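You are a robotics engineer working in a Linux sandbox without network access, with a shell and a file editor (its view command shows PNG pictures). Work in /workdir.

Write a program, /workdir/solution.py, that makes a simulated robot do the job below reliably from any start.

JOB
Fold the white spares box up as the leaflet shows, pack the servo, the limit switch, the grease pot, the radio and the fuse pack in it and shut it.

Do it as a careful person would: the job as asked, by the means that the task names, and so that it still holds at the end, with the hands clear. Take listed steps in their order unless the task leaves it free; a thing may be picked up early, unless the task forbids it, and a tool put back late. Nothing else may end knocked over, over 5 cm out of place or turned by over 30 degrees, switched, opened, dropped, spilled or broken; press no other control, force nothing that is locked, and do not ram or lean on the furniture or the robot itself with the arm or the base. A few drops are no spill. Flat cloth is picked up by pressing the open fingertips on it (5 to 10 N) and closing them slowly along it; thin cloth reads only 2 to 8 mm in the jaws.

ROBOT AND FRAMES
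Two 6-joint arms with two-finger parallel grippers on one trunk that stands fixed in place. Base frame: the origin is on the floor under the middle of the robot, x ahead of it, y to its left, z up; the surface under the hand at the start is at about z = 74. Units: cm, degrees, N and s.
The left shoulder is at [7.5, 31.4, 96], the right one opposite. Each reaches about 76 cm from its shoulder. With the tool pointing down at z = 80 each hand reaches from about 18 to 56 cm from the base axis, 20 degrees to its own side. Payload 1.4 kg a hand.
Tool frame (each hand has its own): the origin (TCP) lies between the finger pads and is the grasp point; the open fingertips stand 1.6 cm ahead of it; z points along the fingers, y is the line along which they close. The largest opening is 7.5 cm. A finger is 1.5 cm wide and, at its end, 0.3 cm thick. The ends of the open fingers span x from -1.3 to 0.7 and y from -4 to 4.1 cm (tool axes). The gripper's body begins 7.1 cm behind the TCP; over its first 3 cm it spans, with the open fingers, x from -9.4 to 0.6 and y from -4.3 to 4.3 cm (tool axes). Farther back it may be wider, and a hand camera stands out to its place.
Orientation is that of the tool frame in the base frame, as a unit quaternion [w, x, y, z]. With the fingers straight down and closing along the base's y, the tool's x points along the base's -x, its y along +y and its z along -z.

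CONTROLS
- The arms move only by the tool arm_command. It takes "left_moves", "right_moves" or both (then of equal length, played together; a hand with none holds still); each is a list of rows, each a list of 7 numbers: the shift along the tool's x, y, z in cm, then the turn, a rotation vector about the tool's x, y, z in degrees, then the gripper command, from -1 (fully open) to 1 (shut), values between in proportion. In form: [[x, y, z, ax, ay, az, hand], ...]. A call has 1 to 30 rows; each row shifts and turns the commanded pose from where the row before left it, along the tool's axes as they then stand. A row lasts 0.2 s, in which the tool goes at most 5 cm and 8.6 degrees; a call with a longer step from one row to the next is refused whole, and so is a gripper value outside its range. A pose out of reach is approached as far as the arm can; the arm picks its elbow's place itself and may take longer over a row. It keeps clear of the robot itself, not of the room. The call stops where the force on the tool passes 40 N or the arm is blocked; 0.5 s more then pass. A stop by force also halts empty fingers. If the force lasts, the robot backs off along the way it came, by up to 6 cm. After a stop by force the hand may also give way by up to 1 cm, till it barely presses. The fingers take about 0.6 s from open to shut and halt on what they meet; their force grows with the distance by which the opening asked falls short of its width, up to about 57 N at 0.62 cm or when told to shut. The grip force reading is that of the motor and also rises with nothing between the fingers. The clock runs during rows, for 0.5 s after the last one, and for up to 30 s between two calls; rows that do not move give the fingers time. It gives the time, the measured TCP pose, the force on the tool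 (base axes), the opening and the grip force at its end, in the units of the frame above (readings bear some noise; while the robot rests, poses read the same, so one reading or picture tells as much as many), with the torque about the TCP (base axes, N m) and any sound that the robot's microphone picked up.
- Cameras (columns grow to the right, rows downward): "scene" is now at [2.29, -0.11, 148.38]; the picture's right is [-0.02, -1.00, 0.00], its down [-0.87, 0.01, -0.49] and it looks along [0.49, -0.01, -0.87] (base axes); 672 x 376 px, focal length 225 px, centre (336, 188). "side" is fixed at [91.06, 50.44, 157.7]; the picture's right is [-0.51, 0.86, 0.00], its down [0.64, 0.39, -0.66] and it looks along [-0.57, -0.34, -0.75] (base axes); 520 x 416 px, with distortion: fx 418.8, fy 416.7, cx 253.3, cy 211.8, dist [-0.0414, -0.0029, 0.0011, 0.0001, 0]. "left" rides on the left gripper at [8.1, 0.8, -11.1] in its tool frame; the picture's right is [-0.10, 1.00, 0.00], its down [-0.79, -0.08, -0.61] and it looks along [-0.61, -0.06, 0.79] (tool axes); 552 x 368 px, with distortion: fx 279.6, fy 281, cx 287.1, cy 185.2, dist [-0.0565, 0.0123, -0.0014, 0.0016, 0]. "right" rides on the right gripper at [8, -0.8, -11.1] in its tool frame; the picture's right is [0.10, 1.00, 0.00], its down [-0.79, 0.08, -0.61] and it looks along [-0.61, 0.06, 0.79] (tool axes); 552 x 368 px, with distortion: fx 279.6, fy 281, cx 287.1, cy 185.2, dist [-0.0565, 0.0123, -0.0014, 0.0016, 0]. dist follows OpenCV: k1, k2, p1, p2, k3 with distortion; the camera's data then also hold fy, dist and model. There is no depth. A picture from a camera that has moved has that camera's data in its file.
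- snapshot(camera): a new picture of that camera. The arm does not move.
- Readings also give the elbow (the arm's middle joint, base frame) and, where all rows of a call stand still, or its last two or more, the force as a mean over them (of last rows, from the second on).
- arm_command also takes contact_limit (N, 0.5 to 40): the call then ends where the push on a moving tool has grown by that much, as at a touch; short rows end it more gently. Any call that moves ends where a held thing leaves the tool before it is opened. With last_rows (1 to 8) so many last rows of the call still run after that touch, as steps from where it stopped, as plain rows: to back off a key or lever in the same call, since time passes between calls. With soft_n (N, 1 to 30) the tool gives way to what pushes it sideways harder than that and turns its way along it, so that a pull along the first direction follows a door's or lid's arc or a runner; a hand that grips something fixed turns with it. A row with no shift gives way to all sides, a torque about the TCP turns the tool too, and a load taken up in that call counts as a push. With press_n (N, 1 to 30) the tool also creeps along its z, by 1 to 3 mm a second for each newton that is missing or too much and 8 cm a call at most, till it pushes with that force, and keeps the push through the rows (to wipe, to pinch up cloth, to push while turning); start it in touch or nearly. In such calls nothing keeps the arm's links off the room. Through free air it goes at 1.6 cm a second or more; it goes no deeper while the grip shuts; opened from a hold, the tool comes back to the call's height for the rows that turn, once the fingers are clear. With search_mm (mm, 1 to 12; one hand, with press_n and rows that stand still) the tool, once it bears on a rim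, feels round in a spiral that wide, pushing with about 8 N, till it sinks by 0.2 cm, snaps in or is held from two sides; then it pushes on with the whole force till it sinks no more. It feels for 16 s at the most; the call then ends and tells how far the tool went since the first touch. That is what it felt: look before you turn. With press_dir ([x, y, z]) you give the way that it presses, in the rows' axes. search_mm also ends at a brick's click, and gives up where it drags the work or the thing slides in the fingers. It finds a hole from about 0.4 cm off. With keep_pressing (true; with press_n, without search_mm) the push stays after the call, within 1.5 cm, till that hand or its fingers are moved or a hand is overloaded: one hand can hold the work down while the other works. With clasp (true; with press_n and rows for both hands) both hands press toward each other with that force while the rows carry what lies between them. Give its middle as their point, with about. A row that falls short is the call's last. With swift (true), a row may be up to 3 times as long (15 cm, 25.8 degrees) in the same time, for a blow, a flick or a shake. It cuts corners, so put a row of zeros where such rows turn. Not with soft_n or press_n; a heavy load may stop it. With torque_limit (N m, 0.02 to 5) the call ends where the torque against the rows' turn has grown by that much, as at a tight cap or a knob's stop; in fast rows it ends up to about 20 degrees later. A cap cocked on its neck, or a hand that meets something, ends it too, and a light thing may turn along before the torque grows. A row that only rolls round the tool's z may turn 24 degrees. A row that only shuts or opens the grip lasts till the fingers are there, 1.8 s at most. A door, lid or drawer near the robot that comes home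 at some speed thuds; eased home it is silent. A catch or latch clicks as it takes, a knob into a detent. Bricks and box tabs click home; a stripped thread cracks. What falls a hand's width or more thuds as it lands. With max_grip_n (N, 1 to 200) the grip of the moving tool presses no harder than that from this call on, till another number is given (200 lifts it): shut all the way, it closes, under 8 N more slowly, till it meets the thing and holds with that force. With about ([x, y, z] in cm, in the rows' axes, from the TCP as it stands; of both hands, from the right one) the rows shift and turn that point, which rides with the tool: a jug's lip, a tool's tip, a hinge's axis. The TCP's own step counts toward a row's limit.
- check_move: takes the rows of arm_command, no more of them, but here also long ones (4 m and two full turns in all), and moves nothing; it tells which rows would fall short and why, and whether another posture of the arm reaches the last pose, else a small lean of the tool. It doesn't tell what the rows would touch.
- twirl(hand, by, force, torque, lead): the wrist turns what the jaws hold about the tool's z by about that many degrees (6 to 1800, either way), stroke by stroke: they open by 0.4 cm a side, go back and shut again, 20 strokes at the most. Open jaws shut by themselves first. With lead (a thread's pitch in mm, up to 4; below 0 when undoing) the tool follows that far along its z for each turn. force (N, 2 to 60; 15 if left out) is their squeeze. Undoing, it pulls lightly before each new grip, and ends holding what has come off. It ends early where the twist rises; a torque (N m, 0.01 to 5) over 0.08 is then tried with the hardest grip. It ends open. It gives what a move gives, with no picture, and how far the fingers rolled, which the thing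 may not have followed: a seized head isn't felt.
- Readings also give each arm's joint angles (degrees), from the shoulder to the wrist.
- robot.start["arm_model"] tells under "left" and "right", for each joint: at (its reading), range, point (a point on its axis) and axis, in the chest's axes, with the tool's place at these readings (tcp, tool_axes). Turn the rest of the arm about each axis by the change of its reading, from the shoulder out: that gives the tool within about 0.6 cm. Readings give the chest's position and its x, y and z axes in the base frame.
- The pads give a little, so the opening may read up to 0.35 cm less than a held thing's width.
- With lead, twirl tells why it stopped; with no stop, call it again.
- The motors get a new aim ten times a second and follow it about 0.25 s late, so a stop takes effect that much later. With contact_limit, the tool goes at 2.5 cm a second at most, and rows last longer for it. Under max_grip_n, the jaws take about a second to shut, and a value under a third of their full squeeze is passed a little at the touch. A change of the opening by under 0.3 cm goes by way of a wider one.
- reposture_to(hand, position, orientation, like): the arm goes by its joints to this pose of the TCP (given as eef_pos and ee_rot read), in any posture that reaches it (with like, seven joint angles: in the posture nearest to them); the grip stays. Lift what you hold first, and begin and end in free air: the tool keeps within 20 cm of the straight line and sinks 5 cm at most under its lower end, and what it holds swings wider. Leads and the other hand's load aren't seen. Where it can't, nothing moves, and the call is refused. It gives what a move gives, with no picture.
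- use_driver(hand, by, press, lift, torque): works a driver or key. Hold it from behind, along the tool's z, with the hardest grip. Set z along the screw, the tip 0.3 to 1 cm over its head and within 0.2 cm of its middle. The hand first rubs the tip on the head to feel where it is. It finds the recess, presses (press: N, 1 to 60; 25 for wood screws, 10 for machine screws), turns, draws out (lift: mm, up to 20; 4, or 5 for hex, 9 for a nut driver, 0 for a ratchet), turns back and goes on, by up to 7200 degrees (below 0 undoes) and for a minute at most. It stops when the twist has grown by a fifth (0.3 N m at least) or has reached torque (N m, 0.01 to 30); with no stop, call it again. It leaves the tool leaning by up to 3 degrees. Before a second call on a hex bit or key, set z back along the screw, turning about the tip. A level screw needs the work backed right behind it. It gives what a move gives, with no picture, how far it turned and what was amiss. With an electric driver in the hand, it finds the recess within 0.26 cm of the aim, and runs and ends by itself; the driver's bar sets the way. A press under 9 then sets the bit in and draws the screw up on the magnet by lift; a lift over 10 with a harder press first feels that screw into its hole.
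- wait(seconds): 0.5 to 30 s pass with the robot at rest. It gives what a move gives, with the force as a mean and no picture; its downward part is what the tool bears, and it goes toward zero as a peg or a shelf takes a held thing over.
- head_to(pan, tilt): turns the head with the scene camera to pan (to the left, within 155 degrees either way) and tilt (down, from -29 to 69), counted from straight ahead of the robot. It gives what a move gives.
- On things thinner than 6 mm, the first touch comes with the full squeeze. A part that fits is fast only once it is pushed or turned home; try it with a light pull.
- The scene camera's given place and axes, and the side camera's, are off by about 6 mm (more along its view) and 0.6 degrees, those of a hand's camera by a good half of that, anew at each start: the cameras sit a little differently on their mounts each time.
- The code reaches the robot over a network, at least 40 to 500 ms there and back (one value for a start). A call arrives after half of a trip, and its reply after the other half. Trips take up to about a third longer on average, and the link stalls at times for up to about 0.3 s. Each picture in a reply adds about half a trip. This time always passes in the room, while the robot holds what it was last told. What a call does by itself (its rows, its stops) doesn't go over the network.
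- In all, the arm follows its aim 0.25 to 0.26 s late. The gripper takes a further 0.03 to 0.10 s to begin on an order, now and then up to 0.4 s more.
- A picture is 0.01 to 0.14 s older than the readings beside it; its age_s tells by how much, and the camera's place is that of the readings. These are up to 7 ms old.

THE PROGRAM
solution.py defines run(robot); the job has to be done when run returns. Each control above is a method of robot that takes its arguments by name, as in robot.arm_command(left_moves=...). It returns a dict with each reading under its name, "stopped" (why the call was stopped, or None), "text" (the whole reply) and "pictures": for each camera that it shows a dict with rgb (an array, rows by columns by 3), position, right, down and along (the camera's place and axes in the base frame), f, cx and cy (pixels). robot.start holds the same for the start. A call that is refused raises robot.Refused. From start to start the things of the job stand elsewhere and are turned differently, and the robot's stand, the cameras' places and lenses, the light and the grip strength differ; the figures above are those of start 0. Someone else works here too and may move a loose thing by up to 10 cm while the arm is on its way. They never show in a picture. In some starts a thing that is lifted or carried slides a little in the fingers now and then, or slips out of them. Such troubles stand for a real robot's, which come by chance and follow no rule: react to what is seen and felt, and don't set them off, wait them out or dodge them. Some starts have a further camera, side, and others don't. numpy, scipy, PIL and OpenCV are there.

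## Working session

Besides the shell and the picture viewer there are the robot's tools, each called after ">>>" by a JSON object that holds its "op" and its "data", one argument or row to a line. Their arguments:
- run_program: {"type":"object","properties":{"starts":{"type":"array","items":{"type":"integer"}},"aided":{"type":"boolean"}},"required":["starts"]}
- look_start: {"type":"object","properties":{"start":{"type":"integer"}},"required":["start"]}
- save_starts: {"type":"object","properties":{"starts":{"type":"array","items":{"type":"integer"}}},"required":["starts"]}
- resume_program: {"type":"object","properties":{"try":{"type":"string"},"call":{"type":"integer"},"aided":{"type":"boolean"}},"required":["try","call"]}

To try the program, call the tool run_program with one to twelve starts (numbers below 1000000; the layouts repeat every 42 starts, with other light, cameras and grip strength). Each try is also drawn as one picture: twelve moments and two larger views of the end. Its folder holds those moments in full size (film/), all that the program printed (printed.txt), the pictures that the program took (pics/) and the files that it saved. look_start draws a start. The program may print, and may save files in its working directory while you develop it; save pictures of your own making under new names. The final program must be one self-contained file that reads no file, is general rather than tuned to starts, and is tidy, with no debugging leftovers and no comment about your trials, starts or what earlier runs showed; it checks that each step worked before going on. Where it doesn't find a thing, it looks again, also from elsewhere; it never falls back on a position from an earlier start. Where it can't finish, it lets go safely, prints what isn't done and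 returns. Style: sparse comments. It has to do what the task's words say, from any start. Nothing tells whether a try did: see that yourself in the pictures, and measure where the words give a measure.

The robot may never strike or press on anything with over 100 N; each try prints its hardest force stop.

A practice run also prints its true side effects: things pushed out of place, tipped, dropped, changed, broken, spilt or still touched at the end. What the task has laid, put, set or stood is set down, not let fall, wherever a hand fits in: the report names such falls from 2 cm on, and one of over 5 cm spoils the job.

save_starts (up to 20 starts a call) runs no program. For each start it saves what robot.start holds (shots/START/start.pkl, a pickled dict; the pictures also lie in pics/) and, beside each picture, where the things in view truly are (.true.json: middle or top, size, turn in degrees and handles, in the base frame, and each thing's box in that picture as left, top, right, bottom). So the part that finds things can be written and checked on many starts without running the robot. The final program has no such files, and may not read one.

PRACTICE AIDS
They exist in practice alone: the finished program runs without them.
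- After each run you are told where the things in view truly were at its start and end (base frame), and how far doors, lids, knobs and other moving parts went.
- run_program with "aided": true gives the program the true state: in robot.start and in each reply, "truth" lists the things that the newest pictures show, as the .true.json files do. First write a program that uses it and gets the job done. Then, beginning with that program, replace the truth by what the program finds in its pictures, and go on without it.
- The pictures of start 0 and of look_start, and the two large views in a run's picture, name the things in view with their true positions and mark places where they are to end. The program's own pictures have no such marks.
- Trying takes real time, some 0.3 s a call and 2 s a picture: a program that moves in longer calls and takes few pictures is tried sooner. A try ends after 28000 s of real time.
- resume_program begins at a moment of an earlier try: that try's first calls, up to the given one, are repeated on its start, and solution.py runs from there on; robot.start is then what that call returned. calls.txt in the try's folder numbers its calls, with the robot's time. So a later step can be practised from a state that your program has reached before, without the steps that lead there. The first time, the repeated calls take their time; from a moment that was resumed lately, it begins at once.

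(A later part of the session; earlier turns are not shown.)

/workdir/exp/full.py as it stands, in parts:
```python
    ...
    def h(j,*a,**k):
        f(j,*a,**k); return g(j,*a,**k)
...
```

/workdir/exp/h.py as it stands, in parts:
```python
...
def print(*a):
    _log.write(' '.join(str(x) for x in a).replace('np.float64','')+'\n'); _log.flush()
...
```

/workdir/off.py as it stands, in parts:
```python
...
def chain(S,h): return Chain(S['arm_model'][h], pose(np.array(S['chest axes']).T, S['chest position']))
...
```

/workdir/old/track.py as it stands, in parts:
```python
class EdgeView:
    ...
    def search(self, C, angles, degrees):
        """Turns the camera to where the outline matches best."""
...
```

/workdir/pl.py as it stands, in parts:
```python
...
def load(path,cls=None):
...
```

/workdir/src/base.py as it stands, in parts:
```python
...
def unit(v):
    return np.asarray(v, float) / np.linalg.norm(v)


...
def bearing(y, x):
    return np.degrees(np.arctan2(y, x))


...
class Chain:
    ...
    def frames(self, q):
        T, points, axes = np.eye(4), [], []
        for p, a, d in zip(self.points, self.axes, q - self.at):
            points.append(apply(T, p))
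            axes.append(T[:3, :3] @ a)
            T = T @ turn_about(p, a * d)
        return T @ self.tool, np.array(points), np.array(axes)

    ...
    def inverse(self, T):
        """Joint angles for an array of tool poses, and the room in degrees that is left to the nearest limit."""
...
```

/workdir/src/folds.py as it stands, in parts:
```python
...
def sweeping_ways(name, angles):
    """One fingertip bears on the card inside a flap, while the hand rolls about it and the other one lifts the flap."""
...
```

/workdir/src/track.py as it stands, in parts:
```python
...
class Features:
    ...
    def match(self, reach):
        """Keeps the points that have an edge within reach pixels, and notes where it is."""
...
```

```bash
cd /workdir; cat > tr <<'E'
#!/usr/bin/env python3
import sys,re
d,a,b=sys.argv[1],int(sys.argv[2]),int(sys.argv[3]); arm=sys.argv[4] if len(sys.argv)>4 else None; pat=sys.argv[5] if len(sys.argv)>5 else '.'
for l in open(f'/workdir/runs/{d}/trace.txt'):
    n=int(l.split()[0])
    if a<=n<=b and re.search(pat,l):
        p=l.rstrip().split(' |'); h=p[0].split()
        rest=[x for x in p[1:] if arm in (None,'b') or x[0]==arm]
        if rest or 'STOP' in l: print(h[0],h[1].split('<')[0][:7],*h[2:],*[x[2:] if arm in('l','r') else x for x in rest], 'STOP' if 'STOP' in l and not any('STOP' in x for x in rest) else '')
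E
chmod +x tr; ./tr 076_start16 652 685 r 'roll_ov|click|let_go'; echo; ./tr 076_start6 444 477 r 'roll_ov|click|let_go'; echo;  ./tr 076_start6 477 503 r 'roll_ov|click|let_go'
```

```text
665 approac 49,2,68,75?,81 p8.3,-4.5,7.36 e-0.2,-0.0,0.2 w1.00 g0 F0,0,2 
667 roll_ov 73,2,68,82,84 p-0.3,-4.4,6.09 e0.5,0.1,-0.3 w5.10 g0 F5,4,1 
668 roll_ov 82,1,66,89,87 p-0.9,-4.5,6.19 e-0.1,0.0,0.4 w4.96 g0 F7,4,4 
669 roll_ov 89,0,63,98,93 p-1.4,-4.5,5.96 e-0.6,0.0,0.5 w4.61 g0 F3,2,8 
670 roll_ov 89,2,69,98?,96 p-1.4,-4.7,5.09 e-0.5,-0.2,-0.0 w4.46 g2 F3,5,3 
671 roll_ov 93,2,71,98?,102 p-1.6,-4.6,4.99 e-0.6,-0.1,0.2 w4.13 g3 F2,5,6 
672 roll_ov 94,4,70,98?,106 p-1.7,-4.6,4.90 e-0.8,-0.1,0.4 w3.84 g3 F3,4,16 
673 roll_ov 94,6,72,98?,107 p-1.9,-4.8,4.77 e-1.2,-0.3,0.6 w3.53 g10 F5,4,32 
674 roll_ov 94,4,79,98?,108 p-1.8,-4.8,4.58 e-1.0,-0.3,0.4 w3.62 g13 F1,3,29 
675 roll_ov 94,3,85,98?,109 p-1.6,-4.8,4.44 e-0.9,-0.3,0.3 w3.59 g12 F-0,2,27 
676 roll_ov 93,3,88,98?,108 p-1.5,-4.7,4.36 e-0.8,-0.2,0.2 w3.60 g11 F-1,3,25 
677 roll_ov 94,1,90,98?,108 p-1.7,-4.9,4.17 e-1.0,-0.4,0.5 w3.56 g20 F2,4,32 
678 roll_ov 93,1,93,98?,108 p-1.5,-4.9,4.11 e-0.8,-0.4,0.4 w3.47 g17 F-2,2,32 
679 roll_ov 92,1,96,98?,107 p-1.5,-4.9,4.05 e-0.7,-0.4,0.3 w3.45 g15 F-3,3,30 
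680 roll_ov 92,1,99,98?,106 p-1.4,-4.9,4.00 e-0.6,-0.4,0.3 w3.41 g13 F-2,3,28 
681 let_go 92,8,94,98?,107 p-1.4,-4.9,3.89 e-0.6,-0.4,0.2 w3.55 g7 F-2,4,27 
682 let_go 54,2,68,98?,81 p1.6,-3.9,9.14 e2.3,0.6,-1.6 w3.38 g0 F1,0,-2 

453 approac 45,4,52,81?,82 p8.4,-4.7,7.34 e-0.1,-0.2,0.1 w0.91 g0 F-0,-1,3 
455 roll_ov 77,6,62,86,84 p-0.3,-4.6,5.99 e0.4,-0.1,-0.4 w5.10 g0 F3,-2,5 
456 roll_ov 80,6,62,86,86 p-0.6,-4.6,5.83 e0.1,-0.1,0.1 w4.97 g1 F4,-5,4 
457 roll_ov 86,6,64,86?,98 p-1.2,-4.5,5.52 e-0.3,0.0,0.1 w4.71 g1 F2,-3,3 
458 roll_ov 89,7,67,86?,103 p-1.4,-4.4,5.38 e-0.5,0.1,0.3 w4.47 g2 F2,-1,2 
459 roll_ov 92,6,68,86?,108 p-1.6,-4.4,5.28 e-0.6,0.1,0.5 w4.05 g1 F4,-3,8 
460 roll_ov 97,7,69,86?,117 p-1.9,-4.5,5.00 e-1.0,0.0,0.5 w3.89 g3 F4,-2,13 
461 roll_ov 96,8,72,86?,119 p-1.7,-4.7,4.78 e-1.0,-0.2,0.6 w3.65 g11 F4,1,26 
462 roll_ov 96,7,76,86?,120 p-1.6,-4.7,4.70 e-0.9,-0.2,0.5 w3.61 g11 F2,1,24 
463 roll_ov 96,7,78,86?,120 p-1.6,-4.7,4.66 e-0.9,-0.2,0.5 w3.61 g11 F2,2,23 
464 roll_ov 95,7,79,86?,121 p-1.6,-4.7,4.62 e-0.9,-0.2,0.5 w3.61 g10 F2,1,22 
465 roll_ov 96,6,80,86?,122 p-1.5,-4.8,4.37 e-0.7,-0.3,0.6 w3.57 g18 F4,2,26 
466 roll_ov 95,6,83,86?,122 p-1.4,-4.8,4.30 e-0.6,-0.3,0.6 w3.50 g15 F1,1,27 
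467 roll_ov 94,6,84,86?,122 p-1.3,-4.8,4.27 e-0.6,-0.3,0.6 w3.51 g14 F1,1,27 
468 roll_ov 94,6,86,86?,122 p-1.3,-4.8,4.25 e-0.6,-0.3,0.5 w3.50 g14 F1,1,26 
469 roll_ov 94,4,88,86?,122 p-1.1,-4.7,4.05 e-0.3,-0.2,0.8 w3.31 g23 F-0,3,32 
470 roll_ov 94,4,89,86?,122 p-1.0,-4.7,4.02 e-0.3,-0.2,0.8 w3.24 g19 F1,-0,33 
471 roll_ov 94,4,89,86?,122 p-1.0,-4.7,4.01 e-0.3,-0.2,0.8 w3.23 g18 F0,1,32 
472 roll_ov 94,4,90,86?,122 p-1.0,-4.8,3.99 e-0.3,-0.3,0.8 w3.18 g19 F0,-0,31 
473 let_go 93,14,81,86?,123 p-1.1,-4.8,3.91 e-0.4,-0.3,0.7 w3.35 g11 F4,-1,28 
474 let_go 65,4,56,86?,82 p1.7,-4.1,8.74 e2.5,0.4,-1.5 w3.13 g0 F-1,0,-3 

486 approac 55,4,52,82?,82 p8.4,-5.0,7.28 e-0.1,-0.5,0.1 w0.93 g0 F0,0,3 
488 roll_ov 80,5,56,87,87 p-0.3,-4.3,5.99 e0.4,0.2,-0.4 w5.08 g0 F2,-1,5 
489 roll_ov 80,6,61,86,86 p-0.8,-4.2,5.89 e0.0,0.3,0.1 w5.00 g1 F1,1,3 
490 roll_ov 82,6,68,87,87 p-1.1,-4.3,5.50 e-0.2,0.2,0.1 w4.75 g0 F0,1,-3 
491 roll_ov 86,7,71,87?,91 p-1.4,-4.3,5.33 e-0.4,0.2,0.2 w4.47 g1 F2,1,1 
492 roll_ov 88,7,75,87?,95 p-1.5,-4.3,5.15 e-0.6,0.2,0.4 w4.14 g2 F-3,4,4 
493 roll_ov 91,5,80,87?,99 p-1.7,-4.3,4.96 e-0.8,0.2,0.5 w3.85 g8 F2,-2,8 
494 roll_ov 92,7,83,87?,100 p-1.6,-4.5,4.70 e-0.8,-0.0,0.5 w3.57 g8 F5,2,21 
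495 roll_ov 92,7,86,87?,100 p-1.4,-4.7,4.35 e-0.6,-0.2,0.6 w3.52 g13 F5,3,25 
496 roll_ov 91,7,96,87?,99 p-1.3,-4.7,4.04 e-0.5,-0.2,0.3 w3.44 g8 F1,1,22 
497 roll_ov 90,13,114,87?,90 p-0.8,-4.3,3.29 e-0.0,0.2,-0.4 w3.29 g2 F-3,0,7 
498 roll_ov 90,14,115,87?,90 p-1.1,-4.3,3.31 e-0.4,0.2,0.1 w2.89 g1 F0,-1,2 STOP 
499 roll_ov 90,12,117,87?,90 p-1.2,-4.4,3.45 e-0.4,0.1,0.2 w2.86 g1 F3,-3,4 
500 roll_ov 90,13,123,87?,90 p-0.9,-4.4,3.08 e-0.1,0.1,0.3 w2.54 g51 F0,1,7 
501 roll_ov 90,14,122,87?,90 p-0.9,-4.5,3.08 e-0.1,0.0,0.3 w2.61 g6 F0,-0,6 
502 roll_ov 90,22,128,87?,90 p-0.6,-4.5,2.83 e0.1,-0.0,0.4 w1.89 g41 F2,2,17 
503 roll_ov 90,27,125,87?,90 p-0.7,-4.5,2.49 e0.1,0.0,0.0 w2.09 g2 F0,-0,4 
```

```bash
cd /workdir; cat > tk.py <<'E'
import sys,re,glob
for d in sorted(glob.glob(f'runs/{sys.argv[1]}*'),key=lambda d:int(d.split('start')[1])):
    out=[];prev=None;n=0
    sides=None
    for l in open(d+'/log.txt'):
        if 'tuck' in l and 'flap' not in l: break
        m=re.search(r'side\+=\d+/(\d+).*side-=\d+/(\d+)',l)
        if m: sides=m.groups()
    for l in open(d+'/trace.txt'):
        h=l.split(' |'); w=h[0].split()
        if w[1].startswith('roll_over') and len(w)>2:
            if not (prev or '').startswith('roll_over'):
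                n+=1
                if n>int(sys.argv[2]): break
                out.append(f'\n  [{w[0]}]')
            a=[int(x.rstrip('?')) for x in w[2].split(',')]
            arms=[re.search(r'p(\S+),(\S+),(\S+) e(\S+),(\S+),(\S+) w(\S+) g(\S+) F\S+,(\S+)',x) for x in h[1:]]
            m=[m for m in arms if m and float(m[1])>-8]
            if m: m=m[0]; out.append(f'{a[0]}/{a[1]+a[2]}/{max(a[3:])}({m[4]},{m[9]})')
        if 'click' in l.split('F')[-1]: out.append('CLICK')
        prev=w[1]
    print(d[9:],'sides',sides,*out)
E
python3 tk.py 076 1
```

```text
start2 sides ('74', '63') 
  [541] 50/68/82(1.0,4) 41/61/82(1.2,0) 40/61/82(0.6,-4) 36/61/82(-0.5,-5) 38/61/82(-0.1,-3) 40/61/82(-0.1,1) 48/64/82(-0.2,2) 53/67/82(0.1,2) 57/67/82(0.3,1) 57/67/82(0.3,2) 57/67/82(0.3,2) 57/67/82(0.3,2) 59/66/82(0.4,3) 59/66/82(0.4,3) 59/66/82(0.4,3) 59/66/82(0.4,2) 62/65/82(0.4,2) 69/49/82(0.4,1) 71/39/83(0.8,-1) 69/40/82(0.9,-2) 64/44/82(-0.4,1) 68/35/83(-1.0,-2) 71/34/83(-0.7,-0) CLICK CLICK
start4 sides ('76', '68') 
  [533] 70/85/83(0.6,4) 46/97/82(1.1,3) 52/99/82(0.6,-5) 52/100/82(0.7,-6) 52/100/82(0.7,-4) 56/99/86(0.2,1) 63/99/97(-0.3,2) 69/100/106(-0.7,2) 69/100/107(-0.7,2) 69/100/107(-0.6,1) 76/100/118(-1.1,1) 76/101/118(-1.0,1) 75/101/118(-1.0,3) 75/101/118(-1.0,2) 78/101/123(-1.0,2) 78/102/123(-0.9,2) 78/102/123(-0.9,3) 77/103/123(-0.9,2) 78/103/124(-0.6,5) 77/104/124(-0.6,4) 76/104/123(-0.5,4) 74/105/120(-0.4,11) 73/107/119(-0.3,11) 72/107/119(-0.3,11) 72/108/119(-0.2,11) 69/115/116(-0.1,14) 65/120/109(0.2,10) 65/120/109(0.2,10) 65/120/109(0.2,10) 68/119/112(-0.2,12) 69/119/112(-0.2,14) 69/119/111(-0.2,14) 69/119/111(-0.2,14) 71/119/112(-0.4,13) 71/118/112(-0.4,14) 72/118/112(-0.4,15) 72/118/112(-0.4,14)
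start5 sides ('78', '75') 
  [415] 64/87/81(0.6,4) 70/84/83(0.2,4) 76/87/85(-0.2,-3) 78/87/90(-0.3,-2) 84/87/98(-0.6,1) 90/88/107(-0.9,9) 94/88/114(-1.3,19) 94/91/114(-1.1,25) 93/93/113(-0.9,24) 92/96/113(-0.9,22) 92/99/112(-0.8,20) 92/101/111(-0.5,26) 91/105/110(-0.5,25) 88/142/89(0.6,3) 90/151/90(0.7,6) 90/150/90(0.3,3) 90/158/90(0.2,4) 90/165/90(0.2,3) CLICK
start6 sides ('76', '67') 
  [455] 77/68/86(0.4,5) 80/68/86(0.1,4) 86/70/98(-0.3,3) 89/74/103(-0.5,2) 92/74/108(-0.6,8) 97/76/117(-1.0,13) 96/80/119(-1.0,26) 96/83/120(-0.9,24) 96/85/120(-0.9,23) 95/86/121(-0.9,22) 96/86/122(-0.7,26) 95/89/122(-0.6,27) 94/90/122(-0.6,27) 94/92/122(-0.6,26) 94/92/122(-0.3,32) 94/93/122(-0.3,33) 94/93/122(-0.3,32) 94/94/122(-0.3,31)
start9 sides ('76', '70') 
  [475] 68/82/83(0.5,4) 74/79/85(0.1,4) 81/77/91(-0.3,-4) 85/78/98(-0.4,2) 88/78/103(-0.6,6) 93/80/111(-1.0,12) 93/82/112(-1.0,24) 93/87/114(-1.0,21) 93/89/114(-0.7,24) 92/92/114(-0.6,26) 92/94/115(-0.6,24) 92/97/115(-0.5,22) 92/98/115(-0.2,26) 92/102/114(-0.2,25) 91/105/114(-0.3,25) 90/139/90(0.4,5) 90/142/90(0.2,6) 90/147/90(0.3,12) 90/157/90(0.3,13) 90/164/90(0.6,5) 90/170/90(0.3,0) 90/170/90(0.1,2) CLICK CLICK
start12 sides ('76', '68') 
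  [472] 68/79/82(0.6,2) 73/78/84(0.3,0) 81/77/93(-0.2,-2) 86/77/101(-0.4,1) 92/77/110(-0.7,3) 94/79/114(-0.9,14) 94/81/116(-1.1,29) 93/87/118(-1.0,24) 93/90/119(-1.0,23) 93/92/119(-0.9,22) 93/93/119(-0.9,29) 92/96/119(-0.7,29) 92/99/119(-0.7,26) 92/101/119(-0.6,25) 92/103/118(-0.4,30) 90/114/113(-0.3,27) 90/115/110(-0.2,25) 91/118/108(-0.2,25) 90/119/106(-0.1,29) 90/122/104(-0.1,26) 91/127/101(-0.1,22) 90/137/90(0.1,15) 90/150/90(0.2,17) 90/161/90(0.0,0) 90/159/90(0.0,0) 90/166/90(-0.1,-0) CLICK
start13 sides ('78', '71') 
  [375] 78/63/86(0.4,4) 77/70/86(0.1,4) 83/73/90(-0.3,-3) 86/74/94(-0.5,1) 89/77/101(-0.7,6) 92/80/106(-0.9,14) 92/84/107(-0.9,26) 92/91/108(-0.9,23) 92/94/108(-1.0,20) 92/96/108(-0.8,26) 91/101/107(-0.6,23) 90/129/90(-0.0,6) 90/132/90(0.0,5) 90/136/90(0.1,11) 90/145/90(0.2,16) 90/164/90(0.2,14) 90/164/90(0.3,5) 90/167/90(0.0,-1) 90/169/90(0.2,0) 90/165/90(0.2,1) CLICK
start14 sides ('77', '72') 
  [367] 74/70/85(0.2,9) 82/69/87(-0.4,10) 78/81/87(-0.1,0) 81/82/93(-0.3,0) 85/84/99(-0.5,4) 91/84/107(-0.9,10) 93/86/111(-1.1,23) 92/91/112(-1.1,20) 92/92/112(-0.9,25) 92/95/112(-0.8,24) 92/99/112(-0.7,22) 91/102/111(-0.7,20) 90/140/90(0.3,6) 90/145/90(0.3,7) 90/149/90(0.2,13) 90/160/90(0.0,2) 90/159/90(-0.1,4) 90/168/90(-0.1,1) 90/167/90(-0.1,3) CLICK
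start15 sides ('79', '68') 
  [438] 67/80/83(0.4,4) 70/81/84(0.2,5) 78/80/90(-0.3,-3) 81/80/96(-0.4,1) 86/80/103(-0.7,6) 92/80/113(-1.1,13) 92/82/114(-1.1,26) 92/86/117(-1.0,23) 92/90/118(-1.1,22) 92/92/118(-1.1,20) 92/93/119(-0.9,26) 92/95/119(-0.8,25) 92/97/120(-0.8,24) 92/99/120(-0.7,22) 91/101/120(-0.4,27) 91/103/120(-0.4,25) 91/107/120(-0.4,25) 90/113/114(-0.3,24) 90/114/112(-0.1,25) 90/115/110(-0.1,26) 90/116/108(-0.1,26) 89/117/107(-0.1,26)
start16 sides ('68', '67') 
  [617] 63/72/81(1.3,3) 55/83/81(1.7,7) 63/82/81(1.0,6) 70/84/84(0.4,3) 77/84/95(-0.2,-0) 77/84/95(-0.2,-0) 83/85/104(-0.8,-0) 82/85/104(-0.7,1) 82/85/104(-0.7,0) 88/85/113(-1.2,3) 87/86/113(-1.2,4) 86/87/113(-1.1,2) 86/88/113(-1.1,3) 87/88/115(-1.0,19) 86/89/114(-1.0,17) 85/90/114(-0.9,16) 84/91/114(-0.9,16) 83/92/112(-0.6,28) 82/94/111(-0.5,29) 80/95/110(-0.4,29) 80/95/110(-0.4,29)
start33 sides ('69', '73') 
  [411] 60/73/82(0.8,5) 52/84/81(1.1,9) 59/85/81(0.6,5) 65/87/81(0.2,1) 65/87/81(0.2,2) 71/87/87(-0.4,0) 71/87/87(-0.4,-0) 77/87/96(-0.8,-0) 76/88/96(-0.8,-0) 76/89/96(-0.7,0) 75/89/96(-0.7,-0) 81/89/104(-1.1,1) 80/90/104(-1.1,1) 79/91/104(-1.0,0) 79/92/103(-1.0,0) 79/92/104(-1.0,15) 78/94/104(-0.8,14) 77/95/103(-0.7,13) 76/97/103(-0.7,14) 74/97/101(-0.3,28) 73/100/100(-0.3,28) 71/102/98(-0.2,28) 69/105/97(-0.0,28)
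start39 sides ('73', '74') 
  [452] 70/79/83(0.4,4) 74/79/84(0.2,3) 82/77/87(-0.3,-0) 85/77/91(-0.4,5) 90/77/98(-0.8,6) 94/79/104(-1.0,13) 94/82/105(-1.0,25) 93/89/106(-1.0,20) 93/90/106(-0.7,25) 93/93/105(-0.6,25) 92/97/105(-0.6,22) 92/101/103(-0.6,20) 92/104/102(-0.2,25) 90/143/90(0.5,4) 90/144/90(0.2,3) 90/156/90(0.4,6) 90/153/90(0.5,6) 90/160/90(0.4,5) 90/164/90(0.1,1) 90/168/90(0.1,1) CLICK CLICK
```

```bash
cd /workdir; cat > sd.py <<'E'
import sys,re,glob
for d in sorted(glob.glob(f'runs/{sys.argv[1]}*'),key=lambda d:int(d.split('start')[1])):
    out=[];last=None;act=''
    for l in open(d+'/log.txt'):
        m=re.match(r'\[(\d+)\] (sweep \S+|slide|ear .*[+-]|lift|tuck)',l)
        if m: act=m[2].replace('sweep side','S').replace('ear front ear','fe').replace('ear back ear','be').replace('sweep roll','r').replace('slide','>')
        if act=='tuck': break
        if 'look' in l:
            a=[re.search(rf'side\{c}=\d+/(\d+)',l) for c in '+-']; a=tuple(int(x[1]) if x else 0 for x in a)
            if last is None or max(abs(a[0]-last[0]),abs(a[1]-last[1]))>1: out.append(f'{act}:{a[0]},{a[1]}'); last=a
    print(d[9:],*out)
E
python3 sd.py 076
```

```text
start2 S-:0,9 S-:0,23 S-:0,29 S-:0,68 S-:0,78 S+:5,77 S+:13,77 S+:18,77 S+:23,77 S+:19,77 S+:28,77 S+:60,77 S+:72,76 S+:74,76 be-:74,72 fe-:74,70 >:74,65 >:74,63
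start4 S-:0,10 S-:0,33 S-:0,69 >:0,67 S-:0,79 >:0,76 S+:15,76 S+:29,76 S+:37,76 S+:66,76 S+:77,76 be-:77,74 >:77,72 >:77,69 fe-:77,71 >:77,69
start5 S+:6,0 S+:22,0 S+:39,0 S+:78,0 S-:78,11 S-:78,40 S-:78,75 be-:77,73 fe-:78,75
start6 S-:0,18 S-:0,36 S-:0,68 >:0,65 S-:0,74 S-:0,76 S+:18,75 S+:28,75 S+:44,75 S+:78,75 be-:78,72 fe-:78,76 >:78,73 >:76,70 >:76,67
start9 S+:13,0 S+:24,0 S+:40,0 S+:78,0 S-:77,13 S-:77,24 S-:77,37 S-:77,70 S-:77,75 be+:72,76 fe-:72,73 be+:78,73 >:78,69 >:76,70
start12 S+:5,0 S+:22,0 S+:26,0 S+:52,0 S+:77,0 S-:76,13 S-:76,17 S-:76,21 S-:76,31 S-:76,56 >:76,52 S-:76,69 S-:76,76 >:77,72 >:76,68
start13 S+:18,0 S+:46,0 S+:78,0 S-:78,17 S-:77,45 S-:77,76 be+:74,76 fe-:74,73 >:74,71 fe+:78,71
start14 S+:12,0 S+:41,0 S+:77,0 S-:76,18 S-:76,45 S-:76,75 be+:74,75 fe-:74,73 fe+:77,72
start15 S-:0,19 S-:0,39 S-:0,70 >:0,67 S-:0,78 >:0,74 S+:19,74 S+:33,74 S+:70,74 S+:80,74 be-:79,71 >:80,68
start16 S+:16,0 S+:24,0 S+:31,0 S+:39,0 S+:70,0 S-:70,4 S-:70,14 S-:70,32 S-:69,37 S-:69,69 >:69,67 S-:69,73 >:70,71 >:68,67
start33 S+:9,0 S+:15,0 S+:34,0 S+:65,0 S+:74,0 S-:74,16 S-:74,29 S-:73,39 S-:73,78 be+:71,78 fe+:75,79 >:69,79 be-:69,77 r:69,79 >:69,73
start39 S+:0,0 S+:9,0 S+:28,0 S+:62,0 S+:75,0 S-:75,10 S-:74,33 S-:74,70 S-:74,80 be-:74,78 >:75,76 >:73,74
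```

```bash
cd /workdir; ./tr 076_start2 532 548 b | cut -c1-150; sed -n '59,69p' runs/076_start2/log.txt | cut -c1-130;  ./tr 076_start4 528 538 b | cut -c1-150; ./tr 076_start33 408 415 l | cut -c1-150
```

```text
532 travel 33?,1?,68?,82,81? l p-24.7,-0.1,2.41 e-0.2,-0.1,0.2 w0.00 g44 F0,-1,2 r p37.3,-6.5,22.86 e0.2,-0.1,-0.1 w7.53 g0 F2,4,1 
533 approac 33?,1?,68?,82,81? l p-24.7,-0.0,0.83 e-0.2,-0.0,0.1 w0.00 g44 F0,-2,3 
534 settle 33?,1?,68?,82,81? l p-24.5,-0.1,0.64 e0.0,-0.1,-0.0 w0.00 g44 F0,-6,2 
535 press 33?,1?,68?,82,81? l p-24.4,-0.0,0.19 e0.1,-0.0,0.1 w0.00 g43 F-0,-2,2 
536 press 33?,1?,68?,82,81? l p-24.6,-0.1,-0.19 e-0.1,-0.1,-0.1 w0.00 g43 F-2,-1,18 r p37.3,-6.6,22.85 e0.2,-0.1,-0.2 w7.53 g0 F2,3,2 
537 press 33?,1?,68?,82,81? l p-24.6,-0.1,-0.17 e-0.1,-0.1,-0.2 w0.00 g44 F-1,-4,15 
538 travel 33,1,68,82?,81 l p-24.6,-0.1,-0.17 e-0.1,-0.1,-0.2 w0.00 g44 F-2,-3,17 r p8.4,-4.8,9.28 e-0.1,-0.3,0.1 w1.00 g0 F1,1,3 
539 approac 33,1,68,82?,81 l p-24.6,-0.1,-0.17 e-0.1,-0.1,-0.2 w0.00 g44 F-2,-2,16 r p8.4,-4.7,7.37 e-0.1,-0.2,0.2 w1.00 g0 F1,-0,2 
540 settle 33,1,68,82?,81 l p-24.6,-0.1,-0.17 e-0.1,-0.1,-0.2 w0.00 g44 F-2,-2,16 r p8.5,-4.5,7.13 e0.0,-0.0,-0.1 w1.00 g0 F1,-1,2 
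541 roll_ov 50,-1,69,82,81 l p-24.6,-0.1,-0.17 e-0.1,-0.1,-0.2 w0.00 g44 F-2,-2,17 r p0.2,-4.7,5.34 e1.0,-0.2,-1.0 w5.18 g7 F8,1,4 
542 roll_ov 41,-1,62,82,81 l p-24.5,0.0,0.10 e-0.0,0.0,0.0 w0.00 g43 F-1,-1,4 r p0.4,-4.6,4.70 e1.2,-0.1,-1.0 w5.11 g0 F1,1,0 STOP 
543 roll_ov 40,-1,62,82,81 l p-24.5,0.0,0.12 e0.0,0.0,0.0 w0.00 g44 F-1,-1,3 r p-0.2,-4.8,5.16 e0.6,-0.3,-0.6 w5.00 g1 F1,4,-4 
544 roll_ov 36,-1,62,82,81 l p-24.5,-0.0,0.13 e-0.0,-0.0,0.0 w0.00 g43 F-0,-0,4 r p-1.4,-4.4,5.99 e-0.5,0.1,0.6 w4.65 g0 F0,-0,-5 
545 roll_ov 38,-1,62,82,80 r p-1.1,-4.5,5.27 e-0.1,0.0,0.2 w4.35 g1 F2,-1,-3 
546 roll_ov 40,-1,62,82,80 r p-1.0,-4.3,5.04 e-0.1,0.2,0.3 w4.03 g0 F3,-5,1 
547 roll_ov 48,0,64,82,77 r p-1.0,-4.4,4.44 e-0.2,0.1,-0.0 w3.62 g0 F4,-4,2 
548 roll_ov 53,1,66,82,77 r p-0.6,-4.5,4.18 e0.1,0.0,0.0 w3.41 g5 F4,-5,2 
[530 1747r] look right  B=(41.2,-4.2,-12.4) true(41.6,-3.9,-12) front=30/33 roll=71/70 side+=73/74 front ear+=83/82? back ear+=85/
[530] tuck
   !! 542 stopped in row 1 (right hand): the held thing left the tool; the commanded pose is now the measured one []
   !! 559 stopped in row 1 (right hand): the held thing left the tool; the commanded pose is now the measured one []
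   !! 562 stopped in row 2 (right hand): the held thing left the tool; the commanded pose is now the measured one []
   !! 564 stopped in row 5 (right hand): the held thing left the tool; the commanded pose is now the measured one []
   MOVED 566 box [42.0, -2.7, 74.2] [43.3, -2.2, 76.3]
   !! 566 stopped in row 6 (right hand): the force on the tool passed its limit at 44 N (the readings are from after the []
   !! 567 stopped in row 2 (right hand): the held thing left the tool; the commanded pose is now the measured one []
   MOVED 568 box [43.4, -2.1, 76.1] [44.1, -0.2, 74.1]
   !! 579 stopped in row 2 (right hand): the held thing left the tool; the commanded pose is now the measured one []
528 press 40?,3?,66?,82?,81? l p-24.7,-2.9,-0.06 e-0.2,0.1,0.0 w0.00 g40 F1,-2,18 
529 press 40?,3?,66?,82?,81? l p-24.7,-2.9,-0.04 e-0.2,0.1,-0.1 w0.00 g40 F-3,5,16 
530 travel 40,3,66,82?,81 l p-24.6,-2.9,-0.03 e-0.1,0.1,-0.1 w0.00 g40 F-1,-2,15 r p8.5,-4.9,9.38 e-0.0,-0.4,0.2 w0.99 g0 F1,0,3 
531 approac 40,3,66,82?,81 l p-24.6,-2.9,-0.03 e-0.1,0.1,-0.1 w0.00 g40 F-1,-1,15 r p8.4,-4.8,7.42 e-0.1,-0.3,0.2 w0.99 g0 F-0,0,2 
532 settle 40,3,66,82?,81 l p-24.6,-2.9,-0.03 e-0.1,0.1,-0.1 w0.00 g40 F-0,-1,16 r p8.5,-4.5,7.09 e-0.0,-0.0,-0.1 w0.99 g0 F4,-3,0 
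533 roll_ov 70,5,80,83,83 l p-24.7,-2.9,-0.04 e-0.2,0.1,-0.1 w0.00 g40 F-2,-0,16 r p-0.1,-4.6,5.68 e0.6,-0.1,-0.7 w5.11 g1 F6,-1,4 
534 roll_ov 46,1,96,82,82 l p-24.8,-2.9,-0.05 e-0.3,0.1,-0.1 w0.00 g40 F-3,2,16 r p0.3,-4.8,4.61 e1.1,-0.3,-1.1 w5.09 g9 F6,-0,3 
535 roll_ov 52,-4,103,82,81 l p-24.8,-2.9,-0.06 e-0.3,0.1,-0.2 w0.00 g40 F-2,1,16 r p-0.2,-4.7,4.73 e0.6,-0.2,-0.7 w4.95 g29 F6,-1,-5 
536 roll_ov 52,-4,104,82,81 l p-24.8,-2.9,-0.06 e-0.3,0.1,-0.2 w0.00 g40 F-3,2,16 r p-0.2,-4.7,4.73 e0.7,-0.2,-0.7 w4.95 g27 F3,2,-6 
537 roll_ov 52,-4,104,82,81 l p-24.8,-2.9,-0.06 e-0.3,0.1,-0.2 w0.00 g40 F-4,1,16 r p-0.2,-4.7,4.75 e0.7,-0.2,-0.7 w4.95 g27 F2,2,-4 
538 roll_ov 52,-4,104,82,81 l p-24.8,-3.0,-0.06 e-0.3,0.0,-0.2 w0.00 g40 F-1,2,16 
408 travel 39,2,64,82,73? p8.7,4.4,9.55 e0.2,-0.1,0.3 w0.98 g0 F1,0,2 
409 approac 39,2,64,82,73? p8.6,4.4,7.47 e0.1,-0.1,0.3 w0.98 g0 F1,0,3 
410 settle 39,2,64,82,73? p8.5,4.4,7.19 e0.0,-0.1,-0.0 w0.98 g0 F2,0,3 
411 roll_ov 60,-6,79,82,78 p0.0,4.4,5.74 e0.8,-0.1,-0.6 w5.36 g16 F11,-4,5 
412 roll_ov 52,-6,90,81,74 p0.3,4.4,5.13 e1.1,-0.1,-0.6 w5.14 g18 F9,5,9 
413 roll_ov 59,-8,93,81,77 p-0.3,4.4,5.13 e0.6,-0.1,-0.3 w5.12 g32 F12,-4,5 
```

```bash
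cd /workdir; ./sm 076 39 2 | sed -E 's/^([^:]*:).*\|4\|/\1/' | cut -c1-900; grep -E 'sweep wing' runs/076_start39/log.txt | head -5;  grep -E 'look .*wing' runs/076_start39/log.txt | head -3 | cut -c1-90; grep edge runs/076_start39/log.txt | cut -c1-30
```

```text
start2: [737]w-: l-12→0 l24→0 >(41.7,-3.5,-1) l→16 l→29 l→68 l-12 !846FORCE→69 l→90 [875]w+: l→-2 l→0 l12→0 l-12→-2 l12→2 l12→2 l-12→23/16 l-12→34 l-12→77 l-12→100 [1056]flap: l→25 l→70 |5| [1093]grasp servoR (0, np.True_) m1.22 m1.47 [1115]grasp limit switchR (24, np.True_) m1.14 m0.79 [1136]grasp grease potR (24, np.True_) m1.17 m1.15 [1158]grasp radioL (0, np.True_) m1.23 m1.34 [1179]grasp fuse packL (24, np.True_) m1.48→(sh0.68) m1.28 |6| [1203]seat [1214]hoist→3,8 [1228]seat [1238]raise_back !1254reach !1256reach !1258reach STOP a hand did not get where it was sent !1263reach !1268reach !1271reach !1274reach STOP2 a hand did not get where it was sent
start39: [500]w+: l→-2 l-12→-2 l12→-2 l12→0 l24→0 >(41.6,5.7,-12) l→-2 l24→-2 >(43.8,5.3,-7) l-12 !650FORCE !651FORCE→-4 l→0 l→3 l→27 l→9 >(46.3,5.7,-2) l→7 >(48.1,5.8,1) l→6 >(46.6,6.1,-1) l→6 l→7 STOP the wing+ did not fold up
[500] sweep wing+ left at 0 side 1 pitch 0 top 29 spot [ 8.2 22.2]
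[517] sweep wing+ left at 0 side 1 pitch -12 top 29 spot [ 8.2 22.2]
[536] sweep wing+ left at 0 side -1 pitch 12 top 29 spot [ 8.2 22.2]
[552] sweep wing+ left at 0 side 1 pitch 12 top 29 spot [ 8.2 22.2]
[569] sweep wing+ left at 0 side -1 pitch 24 top 29 spot [ 8.2 22.2]
[517 1589r] look left wing+ B=(41.5,5.5,-18.5) true(42.5,4.1,-21) front=90/89? roll=180/17
[536 1644r] look left wing+ B=(41.5,5.5,-18.4) true(42.5,4.1,-20) front=90/89? roll=180/17
[552 1687r] look left wing+ B=(41.6,5.7,-18.1) true(42.4,4.1,-20) front=89/89? roll=180/17
edge 30.5 {'servo': (array([ 4
```

```bash
cd /workdir; ./tr 076_start39 501 552 l | cut -c1-100; grep -E 'survey' runs/076_start39/log.txt | cut -c1-90; ./tr 076_start6 534 554 l | cut -c1-100
```

```text
502 travel 0 p-0.0,-0.2,7.27 e0.1,0.0,-0.1 w7.48 g0 F-5,-0,-0 
503 travel 0 p0.6,-0.2,1.98 e-0.3,-0.2,0.2 w7.48 g0 F-6,-1,1 
504 approac 0 p0.8,-0.1,1.00 e-0.1,-0.1,0.4 w7.48 g0 F-2,-2,3 
505 settle 0 p0.9,-0.0,0.56 e-0.0,-0.0,-0.0 w7.48 g0 F-5,-1,2 
506 press -0 p0.9,-0.0,0.15 e-0.0,-0.0,0.2 w7.48 g0 F-13,-2,6 
507 press -0 p0.8,-0.1,-0.14 e-0.1,-0.1,-0.0 w7.47 g0 F-8,-1,14 
508 press -0 p0.8,-0.1,-0.09 e-0.1,-0.1,-0.2 w7.47 g0 F-7,-2,12 
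509 set_dow -0 p1.0,-0.1,-0.14 e0.6,-0.1,-0.3 w6.26 g0 F4,-2,10 
510 press -0 p0.7,-0.2,-0.69 e0.4,-0.2,-0.6 w6.26 g0 F2,-3,26 
511 roll_to -0 p1.5,-0.1,-0.74 e0.5,-0.1,-0.6 w5.22 g8 F1,-2,26 
512 roll_to 0 p-0.6,-0.6,-1.48 e-1.0,-0.6,-1.6 w5.06 g0 F3,1,16 
513 sweep 0 p0.8,-0.3,-0.43 e0.4,-0.3,-0.6 w5.04 g0 F1,-1,28 
514 sweep 0 p1.9,-0.1,0.08 e0.7,-0.1,-0.5 w6.53 g0 F6,-1,13 
515 lift_of 0 p1.6,-0.0,5.15 e0.4,-0.0,-1.1 w6.59 g0 F1,0,-2 
518 travel 0 p0.7,-0.0,1.98 e-0.2,-0.0,0.2 w7.38 g0 F-0,-0,2 
519 approac 0 p0.8,-0.0,0.73 e-0.1,-0.0,0.2 w7.38 g0 F-2,0,2 
520 settle 0 p0.8,-0.0,0.51 e-0.1,-0.0,-0.1 w7.38 g0 F-12,-0,2 
521 press 0 p0.9,-0.0,0.13 e-0.0,-0.0,0.2 w7.37 g0 F-3,-0,4 
522 press 0 p0.8,-0.1,-0.14 e-0.0,-0.1,-0.0 w7.31 g0 F-2,-2,13 
523 press 0 p0.8,-0.1,-0.10 e-0.0,-0.1,-0.2 w7.31 g0 F6,-1,12 
524 set_dow 1 p0.7,-0.1,-0.09 e0.4,-0.1,-0.2 w6.36 g6 F-8,-0,10 
525 press 1 p0.5,-0.3,-0.69 e0.2,-0.3,-0.5 w6.38 g6 F5,-1,28 
526 roll_to 0 p0.9,-0.3,-0.71 e-0.1,-0.3,-0.5 w6.02 g11 F3,-1,26 
527 roll_to 8 p0.2,-0.3,-0.62 e-0.6,-0.3,-0.8 w6.02 g10 F1,-0,23 
528 roll_to 0 p-0.1,-0.3,-0.21 e-0.8,-0.3,-0.6 w5.21 g0 F-4,-1,29 
529 sweep 0 p-0.1,-0.3,-0.17 e-0.8,-0.3,-0.6 w5.19 g0 F-1,-1,29 
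530 sweep 0 p1.1,-0.2,0.11 e-0.1,-0.2,-0.3 w6.63 g0 F-5,-1,16 
531 lift_of 0 p1.3,0.0,5.61 e0.1,0.0,-0.5 w6.62 g0 F3,-1,-4 
534 travel 0? p-35.4,14.1,23.05 e-0.1,0.2,0.1 w7.52 g0 F3,5,3 
535 travel 0? p-37.6,13.1,22.95 e-0.2,0.2,-0.0 w7.52 g0 F4,6,2 
537 travel -0 p1.0,-0.1,2.15 e0.1,-0.1,0.4 w7.51 g0 F-11,-1,5 
538 approac -0 p0.4,-0.2,0.50 e-0.5,-0.2,-0.1 w7.51 g0 F10,2,0 
539 settle -0 p2.8,0.4,1.45 e1.9,0.4,0.9 w7.52 g0 F-6,-1,7 
540 settle -0 p0.7,-0.2,0.13 e-0.2,-0.2,-0.4 w7.52 g0 F8,1,-0 
541 settle -0 p1.1,0.0,0.81 e0.2,0.0,0.2 w7.52 g0 F-1,-0,2 
542 press -0 p0.8,0.0,0.23 e-0.1,0.0,0.3 w7.51 g0 F11,2,5 
543 press -0 p0.6,0.0,-0.02 e-0.3,0.0,0.1 w7.47 g0 F-6,-1,11 
544 set_dow -0 p0.7,0.0,-0.11 e0.3,0.0,-0.0 w6.28 g2 F-9,-2,9 
545 press -0 p0.5,-0.1,-0.67 e0.1,-0.1,-0.2 w6.28 g2 F1,-0,27 
546 roll_to -0 p1.0,-0.1,-0.67 e0.1,-0.1,-0.3 w5.27 g6 F1,1,28 
547 roll_to 0 p-1.6,-0.4,-1.69 e-2.0,-0.4,-1.7 w5.12 g0 F4,-0,12 
548 sweep 0 p0.3,-0.0,-0.40 e-0.1,-0.0,-0.4 w5.08 g0 F2,-0,26 
549 sweep 0 p1.4,-0.1,0.12 e0.2,-0.1,-0.1 w6.62 g0 F4,-0,15 
550 lift_of 0 p1.1,0.1,5.35 e-0.1,0.1,-0.6 w6.63 g0 F1,-1,-3 
[45 115r] survey B=(44.2,5.8,-18.1) true(45.5,4.5,-20) 
535 travel 1 p-0.8,1.6,8.34 e0.0,-0.0,0.2 w7.47 g0 F-12,-0,-2 
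536 travel 1 p0.7,-0.1,2.02 e-0.2,-0.1,0.2 w7.47 g0 F-7,-0,1 
537 approac 1 p0.8,-0.1,0.84 e-0.1,-0.1,0.3 w7.47 g0 F-0,0,3 
538 settle 1 p0.9,0.0,0.53 e-0.0,0.0,-0.0 w7.47 g0 F-7,0,2 
539 press 1 p0.9,0.1,-0.03 e-0.0,0.1,0.0 w7.47 g0 F-4,-0,2 
540 press 1 p0.8,-0.1,-0.33 e-0.1,-0.1,-0.2 w7.46 g0 F-2,0,14 
541 press 1 p0.8,-0.1,-0.28 e-0.1,-0.1,-0.3 w7.46 g0 F8,-1,10 
542 set_dow 3 p0.7,-0.1,-0.23 e0.3,-0.1,-0.3 w6.22 g2 F8,-1,11 
543 press 3 p0.4,-0.1,-0.76 e0.0,-0.1,-0.5 w6.22 g2 F6,-1,27 
544 roll_to 1 p0.5,-0.1,-0.79 e-0.5,-0.1,-0.6 w6.17 g14 F-2,1,24 
545 roll_to 9 p0.3,-0.1,-0.48 e-0.6,-0.1,-0.6 w6.14 g13 F2,-1,26 
546 roll_to 19 p0.1,-0.0,-0.17 e-0.7,-0.0,-0.6 w6.09 g9 F2,-0,28 
547 roll_to 29 p-0.1,-0.1,0.01 e-0.8,-0.1,-0.8 w5.98 g11 F-0,-2,29 
548 roll_to 38 p-0.3,-0.1,0.21 e-0.9,-0.1,-1.0 w5.80 g10 F-3,0,28 
549 roll_to 19 p-0.3,-0.1,0.60 e-0.6,-0.1,-0.9 w5.04 g0 F-5,-1,29 
550 sweep 19 p-0.3,-0.1,0.62 e-0.6,-0.1,-0.9 w5.04 g0 F-7,-1,28 
551 sweep 19 p1.4,-0.1,0.08 e0.2,-0.1,-0.4 w6.53 g0 F-3,-0,12 
552 lift_of 19 p1.6,0.2,5.40 e0.4,0.2,-0.7 w6.54 g0 F2,-0,-5 
```

```bash
cd /workdir; cat pl.py; cat > ps.py <<'E'
import sys,re,glob,os
from pl import *
rows=[]
for d in sorted(glob.glob('runs/076*')+glob.glob('runs/072*')):
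    L=open(d+'/log.txt').read().split('\n')
    for i,l in enumerate(L):
        m=re.match(r'\[(\d+)\] sweep (\S+) (\w+) at (\S+) side (\S+) pitch (\S+) top (\S+) spot \[(.*)\]',l)
        if not m or float(m[4])>=8: continue
        cks=sorted(int(re.search(r'ck_(\d+)',f)[1]) for f in glob.glob(d+'/ck_*.pkl'))
        cks=[c for c in cks if c<=int(m[1])]
        nxt=next((x for x in L[i:] if ' look ' in x),None)
        if not cks or not nxt: continue
        j=load(f'{d}/ck_{cks[-1]}.pkl',Job); name=m[2]; arm=j.arms[m[3]=='right']
        spot=np.array(m[8].split(),float)
        w=[w for w in sweeping_ways(name,j.angles) if w.side==int(m[5]) and w.pitch==int(m[6]) and np.abs(w.H[:2,3]-spot).max()<0.1]
        if not w: continue
        T=j.B@w[0].poses[1]; q,room=arm.chain.inverse(T)
        _,P,A=arm.chain.frames(q); a,b,dd=[np.linalg.norm(np.cross(P[x]-P[y],A[1])) for x,y in((1,2),(2,3),(1,3))]
        k=re.search(re.escape(name)+r'=(-?\d+)/(-?\d+)',nxt); got=int(k[2]) if k else 0
        rad=unit(np.r_[T[:2,3]-arm.chain.points[0,:2],0]); out=(j.B@w[0].H)[:3,0]
        rows.append((name[:4],a+b-dd,got,bearing(np.cross(rad,out)[2],rad@out),int(m[5]),int(m[6]),d[5:],m[1],float(m[4])))
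import pickle; pickle.dump(rows,open('ps.pkl','wb'))
for nm in ('side','wing','flap','roll'):
    print(nm,' '.join(f"{r[1]:.1f}:{r[2]}({r[3]:.0f}{'' if not r[5] else ','+str(r[5])})" for r in sorted(r for r in rows if r[0]==nm)))
E
./b2 exp/full.py; OMP_NUM_THREADS=1 python3 ps.py
```

```text
import sys,os
os.chdir('/tmp')
for f in 'base model track scene motion calib bench parts plan folds items lid job'.split():
    if os.path.exists(f'/workdir/src/{f}.py'): exec(compile(open(f'/workdir/src/{f}.py').read(),f,'exec'))
import pickle,time
np.set_printoptions(precision=2, suppress=True, linewidth=200)
def load(path,cls=None):
    cls=cls or Folder
    d,arms,T=pickle.load(open('/workdir/'+path,'rb')); j=cls.__new__(cls); j.__dict__.update(d); j.arms=[]
    for a in arms: x=Arm.__new__(Arm); x.load=np.zeros(2); x.unsure=True; x.__dict__.update(a); x.chain=Chain.__new__(Chain); x.chain.__dict__.update(a['chain']); j.arms.append(x)
    j.T=T
    def slide(goal): print('slide',j.B[:2,3],yaw_of(j.B),'->',goal[:2,3],yaw_of(goal)); j.B=goal
    j.slide_box=slide
    return j
side 
wing 
flap 
roll 
```

```bash
cd /workdir; sed -i "s#glob.glob('runs/076\*')+glob.glob('runs/072\*')#glob.glob('/workdir/runs/076*')+glob.glob('/workdir/runs/072*')#; s#load(f'{d}/#load(f'{d[9:]}/#; s#d\[5:\],m\[1\]#d[14:],m[1]#" ps.py; OMP_NUM_THREADS=1 python3 ps.py
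```

```text
side 1.4:0(12,-12) 1.4:0(6,24) 1.5:5(-17,-12) 1.7:0(-52,24) 1.7:0(-52,24) 1.8:10(-53,24) 1.8:0(-52,24) 1.9:7(-37) 2.0:0(-52,24) 2.0:14(-36) 2.2:19(37) 2.5:12(54) 2.5:22(-18,-12) 2.6:9(2) 2.6:12(-42,12) 2.7:12(-19) 2.7:15(7) 2.8:5(-19) 2.8:0(2) 2.9:0(-54,24) 3.0:0(-25) 3.1:19(-22) 3.1:13(-19) 3.2:5(-22) 3.3:17(43,12) 3.3:9(43) 3.3:18(43) 3.4:18(35) 3.5:5(-19) 3.5:2(35) 3.6:14(15) 3.6:0(15) 4.1:16(16) 4.2:16(-16) 4.6:19(-48,24) 4.7:0(-48,24) 4.8:18(-25,-12) 4.8:2(-48,24) 5.2:13(47,12) 6.3:6(41) 6.3:21(41) 6.8:6(-37) 6.8:6(-37) 7.1:20(-37) 9.8:24(114) 9.8:9(113) 9.9:18(-102) 10.6:15(-117) 11.5:13(-108) 14.0:11(111) 14.1:10(114) 14.4:0(-114) 14.4:18(-114) 15.0:9(123) 15.1:9(-120) 15.4:19(-120) 15.7:19(-139,24) 15.8:4(154,-12) 15.9:14(153,-12) 17.0:7(-124) 17.9:23(-148,-12) 18.1:0(145,12) 18.1:9(-148,-12) 18.1:9(-148,-12) 18.6:0(152) 18.7:18(150) 19.0:17(-113) 19.4:17(-114,12) 19.6:15(-170) 19.7:9(-170) 19.8:9(-170) 19.8:13(150) 19.8:15(-170) 20.4:11(-174) 20.7:5(-174) 20.8:10(-174) 20.9:21(-174) 21.3:10(-178) 22.7:0(153) 22.8:1(153) 24.0:0(155,-12) 24.0:0(153,-12)
wing 1.7:0(-9,24) 1.8:0(-4,-12) 1.8:0(-12,12) 2.0:9(2) 2.1:0(-6) 2.1:0(-11,12) 2.3:7(-5) 2.3:0(-8) 2.4:9(-4) 2.4:9(-4) 2.5:13(-31) 2.6:19(-4) 2.6:0(-11) 2.6:24(-5) 2.7:0(-11,24) 3.0:0(-11,-12) 3.0:16(-10) 3.1:13(-32) 3.4:0(-32) 3.4:16(7,-12) 4.2:0(11) 4.7:5(11,12) 4.8:4(11,12) 5.1:6(7) 5.2:29(15) 5.3:7(15) 5.3:0(15) 5.4:0(11,12) 5.4:9(37) 5.8:4(9) 5.9:0(11) 5.9:20(7) 6.3:1(11,-12) 6.7:0(51) 7.2:25(9) 7.2:24(9) 10.8:14(16) 11.0:13(-21) 11.3:35(-21) 13.2:11(11) 16.3:23(-121) 16.5:26(147,12) 17.7:0(171,-12) 17.9:0(170,24) 18.6:10(169) 19.1:12(166) 19.2:17(174) 19.3:12(173) 20.2:14(173) 20.3:19(-127) 21.2:2(167) 22.9:12(136) 25.1:17(-168) 26.8:15(-170) 32.3:20(-157) 33.8:23(-165)
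flap 14.2:18(117) 14.2:23(46) 14.8:17(98) 15.1:27(90) 15.2:24(89) 16.1:20(-128) 17.0:25(88) 17.7:24(86,12) 18.0:12(83) 18.5:22(136) 18.9:25(92) 20.5:25(92) 22.4:25(86) 27.9:0(142,-12)
roll 4.9:17(-54,12) 5.4:0(-36,12) 7.9:0(-63,12) 8.6:20(-92,24) 9.9:27(-73,12) 10.0:10(-66,12) 10.3:13(-100,12) 10.6:23(67,12) 11.2:15(-100,12) 11.4:9(-97,12) 12.4:12(-108,12) 12.6:17(-62,24) 12.8:7(-86,12) 13.0:18(-90,12) 13.4:15(-108,12) 13.5:6(-106,12) 14.3:24(-100,12) 14.4:7(-98,12) 14.4:8(-97,12) 14.5:19(-100,12) 15.4:16(-112,12) 15.5:5(-112,12) 15.5:23(81,12) 15.5:7(77,12) 16.1:19(-110,24) 16.8:13(-106,12) 17.0:7(-106,12) 17.4:31(-111,24) 19.4:17(-108,12) 19.6:8(-104,12) 23.5:20(-111,12) 23.7:8(-110,12) 24.2:18(-112,12) 24.3:1(-112,12) 24.5:0(-111,12)
```

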